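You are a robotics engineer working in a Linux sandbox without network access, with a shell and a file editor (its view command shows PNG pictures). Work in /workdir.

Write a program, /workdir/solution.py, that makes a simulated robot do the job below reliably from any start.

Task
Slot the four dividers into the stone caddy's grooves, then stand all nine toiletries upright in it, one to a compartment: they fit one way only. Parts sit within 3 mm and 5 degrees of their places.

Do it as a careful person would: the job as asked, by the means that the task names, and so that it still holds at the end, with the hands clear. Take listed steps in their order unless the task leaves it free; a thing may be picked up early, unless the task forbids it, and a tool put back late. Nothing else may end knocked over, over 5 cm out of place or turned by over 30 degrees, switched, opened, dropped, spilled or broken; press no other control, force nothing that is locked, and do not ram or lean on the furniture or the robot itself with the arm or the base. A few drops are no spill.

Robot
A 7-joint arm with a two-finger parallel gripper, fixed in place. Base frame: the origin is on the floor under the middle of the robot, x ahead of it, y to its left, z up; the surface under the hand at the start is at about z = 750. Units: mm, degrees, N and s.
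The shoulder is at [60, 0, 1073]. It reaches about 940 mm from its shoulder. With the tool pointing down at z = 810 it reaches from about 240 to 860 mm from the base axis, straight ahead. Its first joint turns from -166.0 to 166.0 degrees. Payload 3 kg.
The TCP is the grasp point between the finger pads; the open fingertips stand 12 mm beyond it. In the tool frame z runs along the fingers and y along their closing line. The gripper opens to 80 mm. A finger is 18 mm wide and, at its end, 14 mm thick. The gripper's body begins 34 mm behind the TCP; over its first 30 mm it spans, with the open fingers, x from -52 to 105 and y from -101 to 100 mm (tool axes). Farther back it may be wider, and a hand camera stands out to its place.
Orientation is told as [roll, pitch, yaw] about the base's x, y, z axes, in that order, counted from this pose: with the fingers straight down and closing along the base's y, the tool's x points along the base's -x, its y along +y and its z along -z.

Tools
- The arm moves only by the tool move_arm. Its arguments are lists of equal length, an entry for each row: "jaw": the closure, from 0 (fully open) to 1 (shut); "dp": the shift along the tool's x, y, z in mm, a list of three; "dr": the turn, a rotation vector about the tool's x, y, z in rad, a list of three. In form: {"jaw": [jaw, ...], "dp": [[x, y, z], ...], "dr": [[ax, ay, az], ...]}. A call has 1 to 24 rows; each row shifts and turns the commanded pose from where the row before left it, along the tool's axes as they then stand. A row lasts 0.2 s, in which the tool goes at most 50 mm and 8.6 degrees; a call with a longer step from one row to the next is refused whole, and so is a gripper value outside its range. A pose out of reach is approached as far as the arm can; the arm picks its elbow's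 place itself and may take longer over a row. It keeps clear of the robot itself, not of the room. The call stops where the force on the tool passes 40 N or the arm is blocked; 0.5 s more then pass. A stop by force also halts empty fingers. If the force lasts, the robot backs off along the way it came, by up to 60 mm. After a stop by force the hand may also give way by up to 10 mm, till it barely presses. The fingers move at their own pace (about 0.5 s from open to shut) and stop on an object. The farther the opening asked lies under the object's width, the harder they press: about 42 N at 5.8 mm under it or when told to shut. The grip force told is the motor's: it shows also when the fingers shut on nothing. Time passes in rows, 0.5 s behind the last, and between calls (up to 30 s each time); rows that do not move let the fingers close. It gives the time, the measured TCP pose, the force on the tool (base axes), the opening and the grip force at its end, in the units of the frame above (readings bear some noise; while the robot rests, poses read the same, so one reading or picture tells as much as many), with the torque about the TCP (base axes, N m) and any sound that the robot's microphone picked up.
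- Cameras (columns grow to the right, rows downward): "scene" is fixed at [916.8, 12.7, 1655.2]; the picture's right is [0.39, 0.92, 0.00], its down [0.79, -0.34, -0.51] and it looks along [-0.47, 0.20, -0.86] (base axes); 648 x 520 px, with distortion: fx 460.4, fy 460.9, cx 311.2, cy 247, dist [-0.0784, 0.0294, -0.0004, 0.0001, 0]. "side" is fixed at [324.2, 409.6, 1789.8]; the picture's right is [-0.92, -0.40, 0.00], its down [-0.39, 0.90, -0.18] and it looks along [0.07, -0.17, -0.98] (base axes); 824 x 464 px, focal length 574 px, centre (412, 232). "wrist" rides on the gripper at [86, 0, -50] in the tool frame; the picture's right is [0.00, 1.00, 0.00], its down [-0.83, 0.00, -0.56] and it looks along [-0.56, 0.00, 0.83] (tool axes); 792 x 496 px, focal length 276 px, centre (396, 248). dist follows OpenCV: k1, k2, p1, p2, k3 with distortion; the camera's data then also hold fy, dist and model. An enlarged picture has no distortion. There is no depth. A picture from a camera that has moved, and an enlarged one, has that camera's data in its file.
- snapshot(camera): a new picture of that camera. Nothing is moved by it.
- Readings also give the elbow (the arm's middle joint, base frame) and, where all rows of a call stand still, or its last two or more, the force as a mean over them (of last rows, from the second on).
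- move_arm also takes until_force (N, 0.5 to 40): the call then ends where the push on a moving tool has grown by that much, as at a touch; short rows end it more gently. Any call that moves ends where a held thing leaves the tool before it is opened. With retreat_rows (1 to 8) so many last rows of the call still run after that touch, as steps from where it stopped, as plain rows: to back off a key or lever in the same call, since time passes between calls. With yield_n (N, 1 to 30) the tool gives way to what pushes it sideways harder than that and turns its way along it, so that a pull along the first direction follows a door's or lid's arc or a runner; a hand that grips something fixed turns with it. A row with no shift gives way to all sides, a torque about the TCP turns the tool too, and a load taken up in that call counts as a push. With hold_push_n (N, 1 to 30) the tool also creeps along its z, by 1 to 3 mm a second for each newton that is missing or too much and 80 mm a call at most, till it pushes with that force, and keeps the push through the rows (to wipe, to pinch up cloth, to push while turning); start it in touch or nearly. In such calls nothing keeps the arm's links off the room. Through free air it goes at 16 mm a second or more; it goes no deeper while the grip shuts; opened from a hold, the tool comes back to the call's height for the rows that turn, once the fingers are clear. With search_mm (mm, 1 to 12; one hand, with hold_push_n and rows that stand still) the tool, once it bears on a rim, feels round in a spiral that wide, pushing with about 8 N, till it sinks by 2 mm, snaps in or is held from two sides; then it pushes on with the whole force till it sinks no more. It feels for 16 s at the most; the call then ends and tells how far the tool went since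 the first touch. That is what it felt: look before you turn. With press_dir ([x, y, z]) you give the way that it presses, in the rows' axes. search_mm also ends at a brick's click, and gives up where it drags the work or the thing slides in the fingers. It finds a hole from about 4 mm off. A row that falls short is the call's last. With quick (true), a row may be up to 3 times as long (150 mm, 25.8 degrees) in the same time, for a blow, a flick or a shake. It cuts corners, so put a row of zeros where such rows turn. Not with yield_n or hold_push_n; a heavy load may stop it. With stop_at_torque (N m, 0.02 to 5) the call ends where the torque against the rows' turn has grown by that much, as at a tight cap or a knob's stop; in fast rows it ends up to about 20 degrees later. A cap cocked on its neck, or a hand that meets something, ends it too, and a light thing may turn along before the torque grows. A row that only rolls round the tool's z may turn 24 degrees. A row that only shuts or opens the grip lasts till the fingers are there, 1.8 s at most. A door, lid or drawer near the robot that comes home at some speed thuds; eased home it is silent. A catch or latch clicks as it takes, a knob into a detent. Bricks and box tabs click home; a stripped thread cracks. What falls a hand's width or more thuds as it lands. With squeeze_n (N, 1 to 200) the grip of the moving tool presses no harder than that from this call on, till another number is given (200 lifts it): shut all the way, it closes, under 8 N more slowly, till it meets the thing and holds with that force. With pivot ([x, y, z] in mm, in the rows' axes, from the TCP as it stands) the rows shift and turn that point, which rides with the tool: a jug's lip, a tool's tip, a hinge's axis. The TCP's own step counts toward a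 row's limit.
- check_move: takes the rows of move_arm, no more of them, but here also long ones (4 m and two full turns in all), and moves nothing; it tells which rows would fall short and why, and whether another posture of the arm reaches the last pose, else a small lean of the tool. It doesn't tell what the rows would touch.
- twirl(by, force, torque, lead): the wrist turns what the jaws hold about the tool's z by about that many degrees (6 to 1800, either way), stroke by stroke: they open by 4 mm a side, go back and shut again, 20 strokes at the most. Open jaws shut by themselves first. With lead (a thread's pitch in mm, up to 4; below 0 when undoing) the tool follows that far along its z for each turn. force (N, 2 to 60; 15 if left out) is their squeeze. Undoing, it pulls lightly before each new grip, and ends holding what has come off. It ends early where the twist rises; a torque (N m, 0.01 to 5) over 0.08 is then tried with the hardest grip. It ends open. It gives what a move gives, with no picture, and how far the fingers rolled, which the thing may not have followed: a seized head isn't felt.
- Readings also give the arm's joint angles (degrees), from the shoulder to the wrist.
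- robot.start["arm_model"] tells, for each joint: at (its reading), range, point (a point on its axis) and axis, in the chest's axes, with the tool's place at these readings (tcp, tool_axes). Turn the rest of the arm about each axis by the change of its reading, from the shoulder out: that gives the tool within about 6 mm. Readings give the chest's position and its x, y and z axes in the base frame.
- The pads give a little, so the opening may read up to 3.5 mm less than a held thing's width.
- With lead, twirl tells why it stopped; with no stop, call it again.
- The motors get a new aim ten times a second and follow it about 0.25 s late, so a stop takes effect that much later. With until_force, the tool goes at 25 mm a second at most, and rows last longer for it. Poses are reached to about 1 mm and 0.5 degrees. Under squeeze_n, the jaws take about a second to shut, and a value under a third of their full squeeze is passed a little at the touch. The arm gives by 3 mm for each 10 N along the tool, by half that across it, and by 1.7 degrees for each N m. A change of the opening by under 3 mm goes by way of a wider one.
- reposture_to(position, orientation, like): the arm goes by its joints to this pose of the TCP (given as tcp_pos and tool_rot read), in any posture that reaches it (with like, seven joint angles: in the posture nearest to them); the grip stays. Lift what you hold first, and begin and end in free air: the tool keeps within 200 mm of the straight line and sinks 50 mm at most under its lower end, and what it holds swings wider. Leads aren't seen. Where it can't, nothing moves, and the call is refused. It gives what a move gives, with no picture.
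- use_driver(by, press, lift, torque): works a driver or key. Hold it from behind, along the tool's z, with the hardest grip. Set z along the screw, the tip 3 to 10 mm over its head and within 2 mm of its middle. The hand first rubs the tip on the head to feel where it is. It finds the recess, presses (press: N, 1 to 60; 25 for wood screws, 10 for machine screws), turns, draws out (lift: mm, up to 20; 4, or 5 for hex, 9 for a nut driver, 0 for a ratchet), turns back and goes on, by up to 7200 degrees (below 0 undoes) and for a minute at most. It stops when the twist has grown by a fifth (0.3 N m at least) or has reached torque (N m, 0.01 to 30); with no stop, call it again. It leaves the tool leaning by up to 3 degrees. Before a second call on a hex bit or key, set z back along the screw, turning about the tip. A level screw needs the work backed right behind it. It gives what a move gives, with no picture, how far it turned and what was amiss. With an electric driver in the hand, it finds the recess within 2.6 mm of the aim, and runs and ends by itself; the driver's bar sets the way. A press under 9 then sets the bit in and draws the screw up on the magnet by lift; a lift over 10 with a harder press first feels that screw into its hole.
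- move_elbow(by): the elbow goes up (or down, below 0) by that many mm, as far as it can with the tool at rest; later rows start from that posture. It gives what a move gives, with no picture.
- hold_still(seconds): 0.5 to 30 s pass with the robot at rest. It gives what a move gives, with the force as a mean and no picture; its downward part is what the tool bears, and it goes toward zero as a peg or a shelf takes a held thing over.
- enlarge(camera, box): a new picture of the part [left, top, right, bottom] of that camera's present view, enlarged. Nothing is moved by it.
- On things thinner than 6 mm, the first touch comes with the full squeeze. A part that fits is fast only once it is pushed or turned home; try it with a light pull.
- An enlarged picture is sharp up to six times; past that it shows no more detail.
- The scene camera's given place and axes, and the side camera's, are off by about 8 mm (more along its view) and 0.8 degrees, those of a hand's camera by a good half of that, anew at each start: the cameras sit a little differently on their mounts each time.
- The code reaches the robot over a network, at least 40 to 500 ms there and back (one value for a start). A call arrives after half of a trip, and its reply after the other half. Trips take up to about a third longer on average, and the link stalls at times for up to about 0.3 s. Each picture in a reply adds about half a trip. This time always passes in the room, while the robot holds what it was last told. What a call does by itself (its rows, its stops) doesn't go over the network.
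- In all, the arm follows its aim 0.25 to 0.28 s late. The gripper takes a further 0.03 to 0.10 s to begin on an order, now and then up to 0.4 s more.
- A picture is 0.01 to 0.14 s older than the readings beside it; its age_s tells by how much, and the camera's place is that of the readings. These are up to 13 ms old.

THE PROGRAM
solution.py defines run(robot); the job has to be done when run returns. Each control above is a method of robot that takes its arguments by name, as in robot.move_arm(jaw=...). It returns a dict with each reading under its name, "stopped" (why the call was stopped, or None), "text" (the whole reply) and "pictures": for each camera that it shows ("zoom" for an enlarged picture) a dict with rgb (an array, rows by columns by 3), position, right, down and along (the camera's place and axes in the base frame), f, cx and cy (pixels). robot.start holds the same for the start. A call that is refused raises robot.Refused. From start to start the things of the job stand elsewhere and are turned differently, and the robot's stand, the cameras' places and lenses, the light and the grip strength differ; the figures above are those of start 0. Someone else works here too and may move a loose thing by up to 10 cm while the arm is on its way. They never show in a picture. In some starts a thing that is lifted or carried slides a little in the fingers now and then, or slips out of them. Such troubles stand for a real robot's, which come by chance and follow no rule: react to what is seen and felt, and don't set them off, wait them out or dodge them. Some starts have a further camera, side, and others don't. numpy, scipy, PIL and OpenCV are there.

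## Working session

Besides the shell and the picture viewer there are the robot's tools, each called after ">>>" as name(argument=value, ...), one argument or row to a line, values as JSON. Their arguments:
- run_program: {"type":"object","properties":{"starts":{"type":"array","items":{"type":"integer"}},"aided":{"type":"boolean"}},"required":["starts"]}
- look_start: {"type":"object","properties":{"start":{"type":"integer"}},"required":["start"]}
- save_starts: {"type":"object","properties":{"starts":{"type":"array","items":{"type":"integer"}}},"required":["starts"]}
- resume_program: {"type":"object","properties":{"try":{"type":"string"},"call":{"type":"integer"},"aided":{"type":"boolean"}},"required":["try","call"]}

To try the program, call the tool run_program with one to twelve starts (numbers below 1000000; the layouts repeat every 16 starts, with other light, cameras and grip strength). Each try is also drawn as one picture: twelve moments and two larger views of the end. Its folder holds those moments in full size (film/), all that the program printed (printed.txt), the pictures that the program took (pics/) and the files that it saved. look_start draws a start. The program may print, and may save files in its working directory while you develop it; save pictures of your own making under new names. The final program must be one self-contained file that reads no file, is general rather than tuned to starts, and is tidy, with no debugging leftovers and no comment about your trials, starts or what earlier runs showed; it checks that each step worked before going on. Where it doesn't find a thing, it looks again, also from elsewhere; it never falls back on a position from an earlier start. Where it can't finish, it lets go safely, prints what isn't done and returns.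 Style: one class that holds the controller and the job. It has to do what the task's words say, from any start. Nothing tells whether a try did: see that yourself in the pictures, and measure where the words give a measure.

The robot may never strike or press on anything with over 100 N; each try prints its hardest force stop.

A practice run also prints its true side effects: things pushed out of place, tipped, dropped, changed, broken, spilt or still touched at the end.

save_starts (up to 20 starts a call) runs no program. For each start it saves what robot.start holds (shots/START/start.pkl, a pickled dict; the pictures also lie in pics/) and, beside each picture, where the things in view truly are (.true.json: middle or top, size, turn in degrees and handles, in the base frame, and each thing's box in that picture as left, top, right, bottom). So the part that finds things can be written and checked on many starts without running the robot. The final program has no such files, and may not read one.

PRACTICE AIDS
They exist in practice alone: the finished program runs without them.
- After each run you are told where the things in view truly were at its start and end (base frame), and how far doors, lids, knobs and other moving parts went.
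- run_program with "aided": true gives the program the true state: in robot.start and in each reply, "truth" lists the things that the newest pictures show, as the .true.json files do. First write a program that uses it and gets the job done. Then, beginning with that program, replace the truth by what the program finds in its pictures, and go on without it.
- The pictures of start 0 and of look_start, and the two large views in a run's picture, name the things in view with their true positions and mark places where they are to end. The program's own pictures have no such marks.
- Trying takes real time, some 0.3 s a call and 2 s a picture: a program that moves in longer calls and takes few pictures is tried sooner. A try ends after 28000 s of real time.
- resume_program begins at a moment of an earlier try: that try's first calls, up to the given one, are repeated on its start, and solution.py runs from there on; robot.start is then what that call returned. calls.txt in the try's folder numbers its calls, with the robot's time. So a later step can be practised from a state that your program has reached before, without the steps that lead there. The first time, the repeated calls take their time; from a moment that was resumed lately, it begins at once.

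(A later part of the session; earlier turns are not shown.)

```bash
cd /workdir; ls; cat build.sh; wc -l src/*.py; cat src/a_geom.py
```

```text
base.py
build.sh
calib.pkl
data
dev_tail.py
ds.py
exp1.py
harvest.py
main.py
mont.py
pics
rec.py
runs
shapefit.py
shots
show.py
sol_007.py
sol_008.py
solution.py
src
src_v1
start0
t_a.py
t_arm.py
t_dbg.py
t_hold.py
t_lab.py
t_plan.py
t_see.py
t_see2.py
t_slide.py
tab.py
v
vis0.py
#!/bin/bash
# ./build.sh final | ./build.sh ["dict(divider=.3,toiletry=.3,seed=1)"]
cd /workdir; cat src/[a-z]_*.py > main.py
if [ "$1" = final ]; then cp main.py solution.py; else cat main.py dev_tail.py > solution.py; echo "CFG = ${1:-{\}}" >> solution.py; fi
  319 src/a_geom.py
  301 src/b_vision.py
  550 src/c_see.py
  433 src/d_plan.py
  180 src/e_job.py
 1783 total
"""Slot four dividers into the stone caddy, then stand nine toiletries in its compartments.

Everything is located by fitting its known shape to the wrist camera's pictures.  A pose is a
4 x 4 matrix in the base frame; lengths are in mm and angles in degrees.  The caddy's frame has x
along its long side, y away from the dividers' racks, and z = 0 on the work board.
"""
from types import SimpleNamespace as Record

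import cv2
import numpy as np
from numpy.linalg import inv, norm
from scipy.spatial import KDTree
from scipy.spatial.transform import Rotation

# The work board and the caddy.
TABLE_Z = 750.0
BOARD_THICKNESS = 9.0
BOARD_MIDDLE, BOARD_HALF = np.array([0.0, -50.0]), np.array([290.0, 140.0])
OUTER_HALF, INNER_HALF = np.array([85.0, 77.0]), np.array([73.0, 65.0])
FLOOR, RIM = 10.0, 40.0
GROOVES = ((-25.0, 39.0), (-35.0, 9.0))
GROOVE_MOUTH, GROOVE_DEPTH = 7.7, 5.0
DIVIDER_THICKNESS, DIVIDER_HEIGHT, CHAMFER = 4.0, 30.0, 1.5
DIVIDER_LENGTHS = (155.0, 139.0)
NOTCH_WIDTH = 5.0

# Regions round the caddy, as lower and upper corner: where loose things are looked for, where
# they may be set aside, and where the hand may go.
SEARCH_AREA = np.array([[-470.0, -230.0], [490.0, 250.0]])
SPARE_AREA = np.array([[-410.0, -190.0], [420.0, 240.0]])
HAND_AREA = np.array([[-492.0, -420.0], [540.0, 268.0]])
SAFE_HEIGHT = 146.0     # over the board: clears the tallest toiletry, wherever it stands

# name: footprint, is round, body's height, edge radius, colour, cap's (diameter, top, colour)
TOILETRIES = {
    "cold cream jar": ((51, 51), True, 50, 2.0, "white", None),
    "lip balm": ((25, 25), True, 44, 2.0, "blue", (25, 64, "gold")),
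    "soap carton": ((29, 51), False, 70, 0.8, "orange", None),
    "cotton bud box": ((43, 51), False, 80, 1.0, "teal", None),
    "nail polish": ((29, 37), False, 42, 4.5, "purple", (15, 80, "white")),
    "scent bottle": ((43, 25), False, 62, 3.5, "yellow", (18, 90, "gold")),
    "rose water bottle": ((57, 25), False, 78, 4.5, "red", (20, 102, "white")),
    "talc tin": ((57, 37), False, 98, 5.0, "pink", (26, 114, "white")),
    "hair oil bottle": ((37, 37), True, 96, 4.0, "green", (20, 120, "yellow")),
}

# colour: hue, its tolerance, least and most saturation, with the caddy's stone taken as grey
COLOURS = {
    "white": (0, 900, -1.0, 0.24), "blue": (218, 28, 0.28, 2.0), "gold": (36, 24, 0.45, 2.0),
    "orange": (24, 14, 0.60, 2.0), "teal": (180, 32, 0.25, 2.0), "purple": (287, 32, 0.28, 2.0),
    "yellow": (46, 13, 0.60, 2.0), "red": (358, 15, 0.55, 2.0), "pink": (342, 27, 0.20, 0.58),
    "green": (112, 38, 0.30, 2.0), "wood": (25, 18, 0.33, 2.0),
}

# The arm: shoulder to elbow, elbow to wrist, and from the wrist across and along the tool's axis.
UPPER_ARM, FOREARM, WRIST_OFFSET, TOOL_LENGTH = 326.6, 392.8, 88.0, 207.0
UPPER_ARM_BEND, FOREARM_BEND = 14.6, 12.1
EASY_SPAN, FULL_SPAN = 704.0, 718.5
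ROLL_RANGE = (-200.0, 110.0)
FULL_OPENING, PICK_SLACK, RELEASE_SLACK = 80.0, 12.0, 7.0
FINGERTIPS = np.array([[-9.0, 0.0, 12.0], [9.0, 0.0, 12.0]])
# Grips: how far the tool leans about its closing line, and how far it stops short.
PITCHES = [(pitch, 0) for pitch in (0, -10, 10, -20, 20, -30, 30, -38, 38, -45, 45, -53, 53)]
PITCHES += [(-50, 5), (50, 5)]
# How far a thing may have slid along and swung about the tool's axes, between the pads.
IN_HAND = (1.5, 0.2, 1.5, 0.1, 1.5, 0.1)
UP = np.array([0.0, 0.0, 1.0])
DOWN = np.diag([-1.0, 1.0, -1.0, 1.0])


# ---------------------------------------------------------------- poses and solids

def shift(*offset):
    pose = np.eye(4)
    pose[:3, 3] = np.ravel(offset)
    return pose


def spin(vector):
    """The turn by a rotation vector in degrees."""
    pose = np.eye(4)
    pose[:3, :3] = cv2.Rodrigues(np.radians(np.asarray(vector, float)))[0]
    return pose


def turn(axis, degrees):
    return spin(np.eye(3)["xyz".index(axis)] * degrees)


def turn_of(pose):
    """The rotation vector of a pose, in degrees."""
    return Rotation.from_matrix(pose[:3, :3]).as_rotvec(degrees=True)


def apply(pose, points):
    return np.asarray(points, float) @ pose[:3, :3].T + pose[:3, 3]


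def unit(vectors):
    return vectors / (norm(vectors, axis=-1, keepdims=True) + 1e-12)


def raised(pose, height):
    return shift(0, 0, height) @ pose


def placed(pose, point, where):
    """The pose shifted so that its own `point` comes to lie at `where`."""
    return shift(where - apply(pose, point)) @ pose


def flipped(thing, pose, axis):
    """A thing's pose after half a turn about one of its own axes, through its middle."""
    return pose @ placed(turn(axis, 180), thing.middle, thing.middle)


def pointing_down(closing):
    """The tool's axes for a closing line, with the fingers as near to straight down as may be."""
    frame, under = np.eye(4), unit(closing * closing[2] - UP)
    frame[:3, :3] = np.c_[np.cross(closing, under), closing, under]
    return frame


def angle_between(a, b):
    return np.degrees(np.arccos(np.clip(np.sum(a * b, axis=-1), -1, 1)))


def bearing(vector):
    return np.degrees(np.arctan2(vector[1], vector[0]))


def wrapped(degrees):
    return (degrees + 180) % 360 - 180


def twist_of(tool):
    """How far a tool that points more or less down is turned about the vertical."""
    upright = tool @ DOWN
    return bearing((upright[0, 0] + upright[1, 1], upright[1, 0] - upright[0, 1]))


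def ramp(value, zero, one):
    return np.clip((value - zero) / (one - zero), 0, 1)


def lattice(*axes):
    """Every combination of the given coordinates, the first one running slowest."""
    return np.stack(np.meshgrid(*axes, indexing="ij"), -1).reshape(-1, len(axes)).astype(float)


def square(radius, step=3.0):
    """Level offsets that fill a square."""
    return lattice(*[np.arange(-radius, radius + 1, step)] * 2, [0])


def solid(x, y, z, round=False, edge=0.0, colour=None):
    """A box, or a cylinder along z, given by its extents; `core` is it without the edge radius."""
    low, high = np.array([sorted(x), sorted(y), sorted(z)], float).T
    mid, half = (low + high) / 2, (high - low) / 2
    if round:
        angles = np.radians(np.arange(0, 360, 7.5))
        corners = np.array([(np.cos(a), np.sin(a), end) for a in angles for end in (-1, 1)])
    else:
        corners = lattice((-1, 1), (-1, 1), (-1, 1))
    return Record(mid=mid, half=half, round=round, edge=edge, colour=colour,
                  core=mid + corners * (half - edge))


def skin(part):
    """Points at most 7 mm apart all over a solid."""
    points = lattice(*[np.linspace(-1, 1, int(half / 3.5) + 2) for half in part.half])
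    points = points[np.abs(points).max(1) == 1]
    if part.round:
        points[:, :2] = unit(points[:, :2]) * np.abs(points[:, :2]).max(1, keepdims=True)
    return part.mid + points * part.half


def gaps(parts, points):
    """How far each point is at least from the solids; below zero inside them."""
    least = np.full(len(points), np.inf)
    for part in parts:
        offset = np.abs(points - part.mid)
        if part.round:
            offset[:, :2] = np.hypot(offset[:, :1], offset[:, 1:2])
        least = np.minimum(least, (offset - part.half).max(1))
    return least


def first_hits(eye, points, screens, margin):
    """At what share of their length the rays from the eye to the points meet one of the screens,
    a list of (pose, solid)."""
    if not screens or not len(points):
        return np.full(len(points), np.inf)
    frames = np.array([shift(-part.mid) @ inv(pose) for pose, part in screens])
    half = np.array([part.half for _, part in screens])[:, None] + margin
    rounds = np.array([part.round for _, part in screens])
    start = (frames[:, :3, :3] @ eye + frames[:, :3, 3])[:, None]
    ray = (points - eye) @ frames[:, :3, :3].transpose(0, 2, 1) + 1e-9
    enter, leave = (-np.sign(ray) * half - start) / ray, (np.sign(ray) * half - start) / ray
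    if rounds.any():
        foot, along = start[rounds, :, :2], ray[rounds, :, :2]
        a, b = (along ** 2).sum(2), (foot * along).sum(2)
        root = np.sqrt(np.maximum(b * b - a * ((foot ** 2).sum(2) - half[rounds, :, 0] ** 2), 0))
        enter[rounds, :, :2] = ((-b - root) / a)[..., None]
        leave[rounds, :, :2] = ((-b + root) / a)[..., None]
    enter, leave = enter.max(2), leave.min(2)
    return np.where((enter < leave) & (leave > 0), enter, np.inf).min(0)


def screened(eye, points, screens, margin):
    """Which points the screens hide from the eye."""
    return first_hits(eye, points, screens, margin) < 1 - 1.5 / norm(points - eye, axis=1)


def fingers(opening):
    """The fingers' solids in the tool's frame."""
    steps = ((0, 14, -8, 12, 9), (6, 21, -21, -8, 10), (12, 27, -34, -18, 11))
    return [solid((-wide, wide), (side * (opening / 2 + inner), side * (opening / 2 + outer)),
                  (back, front))
            for side in (-1, 1) for inner, outer, back, front, wide in steps]


# The rest of the hand in the tool's frame: palm, its back, block, camera, stalk and wrist.
PALM = [solid((-25, 25), (-102, 102), (-60, -34)), solid((-32, 32), (-104, 104), (-125, -60)),
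        solid((-52, -25), (-18, 18), (-98, -52)), solid((76, 116), (-15, 15), (-86, -46)),
        solid((25, 80), (-6, 6), (-110, -68)), solid((-50, 50), (-50, 50), (-260, -105))]
PALM_SKIN = np.vstack([points for part in PALM for points in (part.core, skin(part)[::5])])
FINGER_SKIN = np.vstack([skin(part) for part in fingers(1.0)])
WRIST_CAMERA = shift(86.1, 0, -49.6) @ turn("y", -34.2) @ turn("z", 90)
CADDY_WALLS = (
    [solid((s * INNER_HALF[0], s * OUTER_HALF[0]), (-OUTER_HALF[1], OUTER_HALF[1]), (0, RIM))
     for s in (-1, 1)]
    + [solid((-OUTER_HALF[0], OUTER_HALF[0]), (s * INNER_HALF[1], s * OUTER_HALF[1]), (0, RIM))
       for s in (-1, 1)])
CADDY_SKIN = np.vstack([skin(wall) for wall in CADDY_WALLS])
RACK_SKIN = np.vstack([skin(solid((s * 43, s * 58), (-11, 11), (0, 12))) for s in (-1, 1)])
# The far corners of the work area, which belong to the crockery and the towel tray.
KEEP_OUT = [solid((383, 700), (90, 400), (-10, 95)), solid((-500, -262), (145, 400), (-10, 22))]


def hand_skin(opening):
    spread = np.sign(FINGER_SKIN) * (0, opening / 2, 0)
    return np.vstack([FINGER_SKIN + spread, PALM_SKIN])


def rim_edges(outer):
    """Points and directions along the caddy's rim: inside and round the grooves, or outside."""
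    points, directions = [], []
    for axis in (0, 1):
        end, wall = (OUTER_HALF if outer else INNER_HALF)[[axis, 1 - axis]]
        corners = [(-end, wall)]
        for groove in () if outer else GROOVES[axis]:
            left, right = groove - GROOVE_MOUTH / 2, groove + GROOVE_MOUTH / 2
            corners += [(left, wall), (left, wall + GROOVE_DEPTH),
                        (right, wall + GROOVE_DEPTH), (right, wall)]
        for side in (-1, 1):
            line = (np.array(corners + [(end, wall)]) * (1, side))[:, [axis, 1 - axis]]
            for a, b in zip(line, line[1:]):
                length = norm(b - a)
                for along in np.linspace(1.5, length - 1.5, max(2, int(length / 2.5))):
                    points.append([*(a + unit(b - a) * along), RIM])
                    directions.append([*unit(b - a), 0])
    return np.array(points), np.array(directions)


def compartments(axis):
    """The middle and the width of the caddy's three columns (axis 0) or rows (axis 1)."""
    first, second = GROOVES[axis]
    half = DIVIDER_THICKNESS / 2
    spans = ((-INNER_HALF[axis], first - half), (first + half, second - half),
             (second + half, INNER_HALF[axis]))
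    return [((low + high) / 2, high - low) for low, high in spans]


def make_thing(name, parts, round, seats, notches=()):
    """A loose thing: its frame stands under its foot, `seats` are its places in the caddy.

    `pose` is None while it isn't known, and `lost_at` is where it last slipped from the fingers.
    `way_known` tells that its ends have been told apart.
    """
    height = parts[-1].mid[2] + parts[-1].half[2]
    return Record(name=name, parts=parts, round=round, seats=np.array(seats), notches=notches,
                  height=height, middle=height / 2 * UP,
                  skin=np.vstack([skin(part) for part in parts]),
                  pose=None, lost_at=None, way_known=False, doubted=False)


def make_dividers():
    """The long dividers, which go in first with their notches up, and then the short ones."""
    dividers = []
    for axis, (name, length) in enumerate(zip(("long", "short"), DIVIDER_LENGTHS)):
        end, half = length / 2, DIVIDER_THICKNESS / 2
        body = solid((-end, end), (-half, half), (0, DIVIDER_HEIGHT), colour="wood")
        body.core = np.vstack([
            lattice((-end, end), (-half, half), (CHAMFER, DIVIDER_HEIGHT - CHAMFER)),
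            lattice((CHAMFER - end, end - CHAMFER), (-half, half), (0, DIVIDER_HEIGHT))])
        seats = [shift(0, groove, FLOOR) if axis == 0 else shift(groove, 0, FLOOR) @ turn("z", 90)
                 for groove in GROOVES[1 - axis]]
        notch_level = DIVIDER_HEIGHT * (0.75, 0.25)[axis]
        notches = [np.array([groove, 0, notch_level]) for groove in GROOVES[axis]]
        dividers += [make_thing(name + " divider", [body], False, seats, notches) for _ in seats]
    return dividers


def make_toiletries():
    """The toiletries, shortest first, each with the tightest compartment that takes it."""
    toiletries = []
    for name, ((width, depth), round, height, edge, colour, cap) in TOILETRIES.items():
        parts = [solid((-width / 2, width / 2), (-depth / 2, depth / 2), (0, height),
                       round, edge, colour)]
        if cap:
            across = (-cap[0] / 2, cap[0] / 2)
            parts.append(solid(across, across, (height, cap[1]), True, 1.2, cap[2]))
        x, y = (min((room, middle) for middle, room in compartments(axis) if room > size)[1]
                for axis, size in enumerate((width, depth)))
        seats = [shift(x, y, FLOOR) @ turn("z", yaw) for yaw in range(0, 360, 15 if round else 180)]
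        toiletries.append(make_thing(name, parts, round, seats))
    return sorted(toiletries, key=lambda thing: thing.height)
```

```bash
cd /workdir; cat src/b_vision.py
```

```text
# ---------------------------------------------------------------- pictures

def make_view(picture):
    """A picture with its camera; `told` is the camera's pose as the robot gives it."""
    told = shift(picture["position"])
    axes = np.array([picture["right"], picture["down"], picture["along"]], float).T
    told[:3, :3] = Rotation.from_matrix(axes).as_matrix()
    rgb = cv2.GaussianBlur(np.asarray(picture["rgb"], np.float32), (0, 0), 0.8)
    return Record(rgb=rgb, told=told, camera=told, f=float(picture["f"]),
                  centre=np.array([picture["cx"], picture["cy"]], float) - 0.5,
                  size=np.array(rgb.shape[1::-1]), stone=np.ones(3), hand=[], maps={})


def project(view, points):
    seen = (points - view.camera[:3, 3]) @ view.camera[:3, :3]
    return seen[..., :2] / np.maximum(seen[..., 2:], 1e-3) * view.f + view.centre


def in_frame(view, pixels, border=2):
    return ((pixels > border) & (pixels < view.size - 1 - border)).all(-1)


def sample(image, pixels):
    """The image at an array of pixel positions."""
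    grid = np.clip(pixels, -1e4, 1e4).astype(np.float32).reshape(-1, 2)
    count = len(grid)
    grid = np.resize(grid, (count // 512 + 1, 512, 2))
    values = cv2.remap(image, grid, None, cv2.INTER_LINEAR, borderMode=cv2.BORDER_REPLICATE)
    return values.reshape(-1, *image.shape[2:])[:count].reshape(pixels.shape[:-1] + image.shape[2:])


def pixels_per_mm(view, point):
    return view.f / max((point - view.camera[:3, 3]) @ view.camera[:3, 2], 30.0)


def balanced(view):
    """The picture in units of the stone's colour."""
    if "balanced" not in view.maps:
        view.maps["balanced"] = (view.rgb / view.stone).astype(np.float32)
    return view.maps["balanced"]


def likeness(view, colour):
    """For each pixel, from 0 to 1, how well it has that colour."""
    if colour not in view.maps:
        hue, saturation, value = cv2.split(cv2.cvtColor(balanced(view), cv2.COLOR_RGB2HSV))
        aim, tolerance, least, most = COLOURS[colour]
        strength = (ramp(value, 0.3, 0.5) if colour == "white"
                    else ramp(saturation * value, 0.03, 0.07))
        view.maps[colour] = (
            ramp(np.abs((hue - aim + 180) % 360 - 180), tolerance, 0.6 * tolerance) * strength
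            * ramp(saturation, least - 0.05, least + 0.05)
            * ramp(saturation, most + 0.05, most - 0.05)).astype(np.float32)
    return view.maps[colour]


def body_likeness(view, colour):
    """The likeness, with white counted the more, the brighter it is than the stone."""
    if colour != "white":
        return likeness(view, colour)
    return likeness(view, colour) * ramp(balanced(view).min(2), 0.8, 1.5).astype(np.float32)


def contrast(a, b):
    """From 0 to 1, how plainly two balanced colours differ."""
    return ramp(norm(a - b, axis=-1) / (norm(a + b, axis=-1) / 2 + 0.3), 0.03, 0.18)


def uncovered(view, screens):
    """1 where the picture isn't covered by the screens, a list of (pose, solid)."""
    free = np.ones(view.rgb.shape[:2], np.float32)
    for pose, part in screens:
        corners = apply(pose, part.mid + (part.core - part.mid) * part.half / (part.half - part.edge))
        if ((corners - view.camera[:3, 3]) @ view.camera[:3, 2]).min() > 2:
            pixels = np.round(project(view, corners)).astype(np.int32)
            cv2.fillConvexPoly(free, cv2.convexHull(pixels), 0.0)
    free[[0, -1]] = free[:, [0, -1]] = 0
    return cv2.erode(free, np.ones((3, 3), np.uint8))


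def unobstructed(view):
    """1 where the picture isn't covered by the fingers."""
    if "open" not in view.maps:
        view.maps["open"] = uncovered(view, view.hand)
    return view.maps["open"]


def depth_map(view, screens):
    """For each pixel, how far ahead of the camera the screens are."""
    rows, columns = (np.arange(1.5, size, 4) for size in view.size[::-1])
    rays = np.c_[(lattice(rows, columns)[:, ::-1] - view.centre) / view.f,
                 np.ones(len(rows) * len(columns))]
    depths = first_hits(view.camera[:3, 3], apply(view.camera, rays), screens, 0.5)
    depths = np.minimum(depths, 1e4).astype(np.float32).reshape(len(rows), -1)
    return cv2.resize(depths, tuple(view.size), interpolation=cv2.INTER_NEAREST)


def outline(view, part, pose, spacing):
    """Points about `spacing` mm apart on a solid's silhouette, and their outward normals."""
    core, eye = apply(pose, part.core), view.camera[:3, 3]
    if ((core - eye) @ view.camera[:3, 2]).min() < 5:
        return np.empty((0, 3)), np.empty((0, 3))
    starts = core[cv2.convexHull(project(view, core).astype(np.float32), returnPoints=False)[:, 0]]
    sides = np.roll(starts, -1, 0) - starts
    normals = np.cross(sides, starts - eye)
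    lengths = norm(normals, axis=1) / norm(starts + sides / 2 - eye, axis=1) + 1e-9
    ends = np.cumsum(lengths)
    along = np.arange(spacing / 2, ends[-1], spacing)
    side = np.searchsorted(ends, along)
    points = starts[side] + sides[side] * (1 - (ends[side] - along) / lengths[side])[:, None]
    normals = unit(normals[side])
    normals *= np.sign(np.sum(normals * (points - core.mean(0)), 1))[:, None]
    return points + part.edge * normals, normals


def visible_outlines(view, thing, pose, spacing, screens):
    """For each part of a thing: the part, and the points and normals of its outline in sight."""
    for part in thing.parts:
        points, normals = outline(view, part, pose, spacing)
        own = [(pose, other) for other in thing.parts if other is not part]
        eye = view.camera[:3, 3]
        hidden = screened(eye, points, own, 0.0) | screened(eye, points, screens, 0.7)
        yield part, points[~hidden], normals[~hidden]


def outline_marks(view, part, points, normals):
    """For outline points: has the inside the part's colour, unlike the outside; are they seen."""
    step = min(2.2, part.half.min() * 0.9) * normals
    inner, outer = project(view, points - step), project(view, points + step)
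    marks = sample(likeness(view, part.colour), inner)
    marks *= contrast(sample(balanced(view), inner), sample(balanced(view), outer))
    if part.colour != "white":
        marks *= 1 - 0.6 * sample(likeness(view, part.colour), outer)
    seen = sample(unobstructed(view), inner) * sample(unobstructed(view), outer)
    return marks * seen, seen


def match_edges(view, points, normals, reach, colour=None):
    """Find the picture's edge within `reach` pixels across each point of a model's edge."""
    pixels = project(view, points)
    across = unit((normals @ view.camera[:3, :3])[:, :2])
    along = across[:, ::-1] * (1, -1)
    steps = np.arange(-reach - 2, reach + 3)
    comb = (pixels[:, None, None] + steps[:, None, None] * across[:, None, None]
            + np.array([-1.5, 0, 1.5])[:, None] * along[:, None, None])
    profile = sample(view.rgb, comb).mean(2)
    slope = norm(profile[:, 2:] - profile[:, :-2], axis=2)
    merit = np.minimum(slope, 10 + 0.3 * slope) * np.exp(-0.5 * (steps[1:-1] / reach) ** 2)
    if colour:
        inner = sample(likeness(view, colour), comb[:, 1:-1, 1] - 2.5 * across[:, None])
        outer = sample(likeness(view, colour), comb[:, 1:-1, 1] + 2.5 * across[:, None])
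        merit *= (0.3 + inner) * (1.3 - outer * (0.5 if colour == "white" else 1.0))
    peak = (slope[:, 1:-1] >= slope[:, :-2]) & (slope[:, 1:-1] >= slope[:, 2:])
    row, best = np.arange(len(points)), (merit[:, 1:-1] * peak).argmax(1) + 1
    before, top, after = slope[row, best - 1], slope[row, best], slope[row, best + 1]
    offset = steps[best + 1] + 0.5 * (before - after) / np.minimum(before - 2 * top + after, -1e-6)
    found = peak[row, best - 1] & (top > 3) & in_frame(view, pixels)
    return Record(view=view, points=points[found], across=across[found],
                  pixels=(pixels + offset[:, None] * across)[found],
                  sought=int(in_frame(view, pixels).sum()))


def misses(match, points):
    """By how many pixels the points miss their matched edges, and the gradient of that."""
    view = match.view
    seen = apply(inv(view.camera), points)
    lean = np.sum(match.across * seen[:, :2], 1) / seen[:, 2]
    gradient = np.c_[match.across, -lean] * (view.f / seen[:, 2:])
    miss = np.sum((project(view, points) - match.pixels) * match.across, 1)
    return miss, gradient @ view.camera[:3, :3].T


def by_merit(fit):
    return fit[0]


def robust_step(miss, slopes, scale, drift, prior):
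    """A Gauss-Newton step that heeds no outliers and is drawn back toward zero drift."""
    weighted = slopes.T * (0.3 / (1 + (miss / scale) ** 2) ** 2)
    return -np.linalg.solve(weighted @ slopes + prior, weighted @ miss + prior @ drift)


def fit_pose(matcher, pose, pivot, axes, spread, reaches):
    """Fit a pose to edges.  `spread` tells how far it may shift along and turn about `axes`.

    `matcher(pose, reach)` gives the matched edges.  Returns the pose, the share of the edges in
    sight that support it, and the matches.
    """
    basis = np.kron(np.eye(2), axes)
    prior = basis @ np.diag(np.asarray(spread, float) ** -2) @ basis.T
    anchor, drift, fitted = apply(inv(pose), pivot), np.zeros(6), pose
    for reach in reaches:
        matches, start = matcher(fitted, reach), inv(fitted)
        if not sum(len(match.points) for match in matches):
            return fitted, 0.0, matches
        for _ in range(3):
            centre, rows = apply(fitted, anchor), []
            for match in matches:
                points = apply(fitted @ start, match.points)
                miss, gradient = misses(match, points)
                scale = max(0.6, 0.45 * reach * pixels_per_mm(match.view, centre))
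                rows.append(np.c_[miss, np.full(len(miss), scale), gradient,
                                  np.radians(np.cross(points - centre, gradient))])
            rows = np.vstack(rows)
            drift += robust_step(rows[:, 0], rows[:, 2:], rows[:, 1], drift, prior)
            fitted = shift(pivot + drift[:3]) @ spin(drift[3:]) @ shift(-pivot) @ pose
    support = np.sum(np.abs(rows[:, 0]) < 1.2) / max(sum(match.sought for match in matches), 1)
    return fitted, support, matches


def breed(score, spots, scatter):
    """Poses in any attitude near the spots, bred from random ones for a high `score`.

    `score(turns, places)` rates rotation matrices with their positions.  The best come first.
    """
    chance, lines, brood = np.random.default_rng(0), 48, 20
    turns = Rotation.random(6000, chance)
    places = chance.choice(spots, len(turns)) + chance.normal(0, scatter, (len(turns), 3))
    marks = score(turns.as_matrix(), places)
    for size in np.geomspace(1, 0.06, 28):
        if len(marks) > lines * brood:
            best = np.argsort(-marks)[:lines]
        else:
            best = marks.reshape(lines, brood).argmax(1) + brood * np.arange(lines)
        parents = np.repeat(best, brood)
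        change = chance.normal(0, size, (len(parents), 6)) * (chance.random((len(parents), 6)) < 0.5)
        change[::brood] = 0
        turns = turns[parents] * Rotation.from_rotvec(0.45 * change[:, :3])
        places = places[parents] + 11 * change[:, 3:]
        marks = score(turns.as_matrix(), places)
    best = marks.reshape(lines, brood).argmax(1) + brood * np.arange(lines)
    return [shift(places[index]) @ spin(turns[index].as_rotvec(degrees=True))
            for index in best[np.argsort(-marks[best])]]


def notch_marks(view, thing, pose):
    """From 0 to 1, how plainly a view shows a divider's notches where the pose has them."""
    face = np.sign(apply(inv(pose), view.camera[:3, 3])[1]) * DIVIDER_THICKNESS / 2
    marks = []
    for notch in thing.notches:
        points = notch + lattice((-6, -1, 0, 1, 6), [face], np.arange(-5, 6, 2))
        left, *inside, right = sample(balanced(view), project(view, apply(pose, points))).reshape(5, -1, 3)
        marks.append(max(np.minimum(contrast(middle, left), contrast(middle, right)).mean()
                         for middle in inside))
    return np.mean(marks)


def print_on(view, thing, screens):
    """The area of print that a view shows on a toiletry's sides, and the print's mean height."""
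    body, eye = thing.parts[0], view.camera[:3, 3]
    heights = np.arange(0.1, 0.9, 0.5 / thing.height) * thing.height
    if thing.round:
        angles = np.arange(0, 2 * np.pi, 0.5 / body.half[0])
        normals = np.c_[np.cos(angles), np.sin(angles), 0 * angles]
        girth = normals * body.half
    else:
        girth = lattice((-body.half[0], body.half[0]), np.arange(4 - body.half[1], body.half[1] - 4, 0.5), [0])
        normals = np.sign(girth) * (1, 0, 0)
    points = apply(thing.pose, girth + heights[:, None, None] * UP)
    pixels = project(view, points)
    facing = np.sum(unit(eye - points) * (normals @ thing.pose[:3, :3].T), -1) > 0.4
    hidden = screened(eye, points.reshape(-1, 3), screens, 4.0).reshape(facing.shape)
    seen = cv2.erode((facing & ~hidden & in_frame(view, pixels)).astype(np.uint8), np.ones((7, 7), np.uint8))
    light = (40 * np.log(sample(view.rgb, pixels).sum(2) + 30)).clip(0, 255).astype(np.uint8)
    lighter = light.astype(float) - cv2.medianBlur(light, 21)
    ink = seen * ((-lighter if body.colour == "white" else lighter) > 7)
    return ink.sum() / 4, ink.sum(1) @ heights / max(ink.sum(), 1)


def board_guesses(views):
    """Likely poses of the caddy: a light block on a dark oblong with light table round it."""
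    step, count = 8.0, 260
    cells = lattice((np.arange(count) - 60) * step, (np.arange(count) - 120) * step, [TABLE_Z + 15])
    local = lattice(np.arange(-55, 56) * step, np.arange(-55, 56) * step, [0])
    yaws = np.arange(0, 360, 4)
    scores = np.zeros((len(yaws), count, count), np.float32)
    for view in views:
        pixels = project(view, cells)
        seen = sample(unobstructed(view), pixels).reshape(count, count)
        light = sample(np.log(view.rgb.mean(2) + 5), pixels).reshape(count, count) * seen
        for index, yaw in enumerate(yaws):
            spots = apply(turn("z", -yaw), local)[:, :2]
            beyond = (np.abs(spots - BOARD_MIDDLE) - BOARD_HALF).max(1)
            on_caddy = (np.abs(spots) - OUTER_HALF).max(1)
            table = (beyond > 5) & (beyond < 60) & (spots[:, 1] > BOARD_MIDDLE[1] - BOARD_HALF[1])
            means = []
            for region in (on_caddy < 0, table, (beyond < -5) & (on_caddy > 5)):
                kernel = (region / region.sum()).reshape(111, 111).astype(np.float32)
                share = cv2.filter2D(seen, -1, kernel)
                mean = cv2.filter2D(light, -1, kernel) / np.maximum(share, 0.01)
                means.append(np.where(share > 0.6, mean, np.nan))
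            scores[index] += np.nan_to_num(np.minimum(means[0], means[1]) - means[2])
    guesses = []
    for _ in range(3):
        index, i, j = np.unravel_index(scores.argmax(), scores.shape)
        x, y, _ = cells[i * count + j]
        guesses.append(shift(x, y, TABLE_Z + BOARD_THICKNESS) @ turn("z", yaws[index]))
        scores[:, max(i - 10, 0):i + 11, max(j - 10, 0):j + 11] = -9
    return guesses
```

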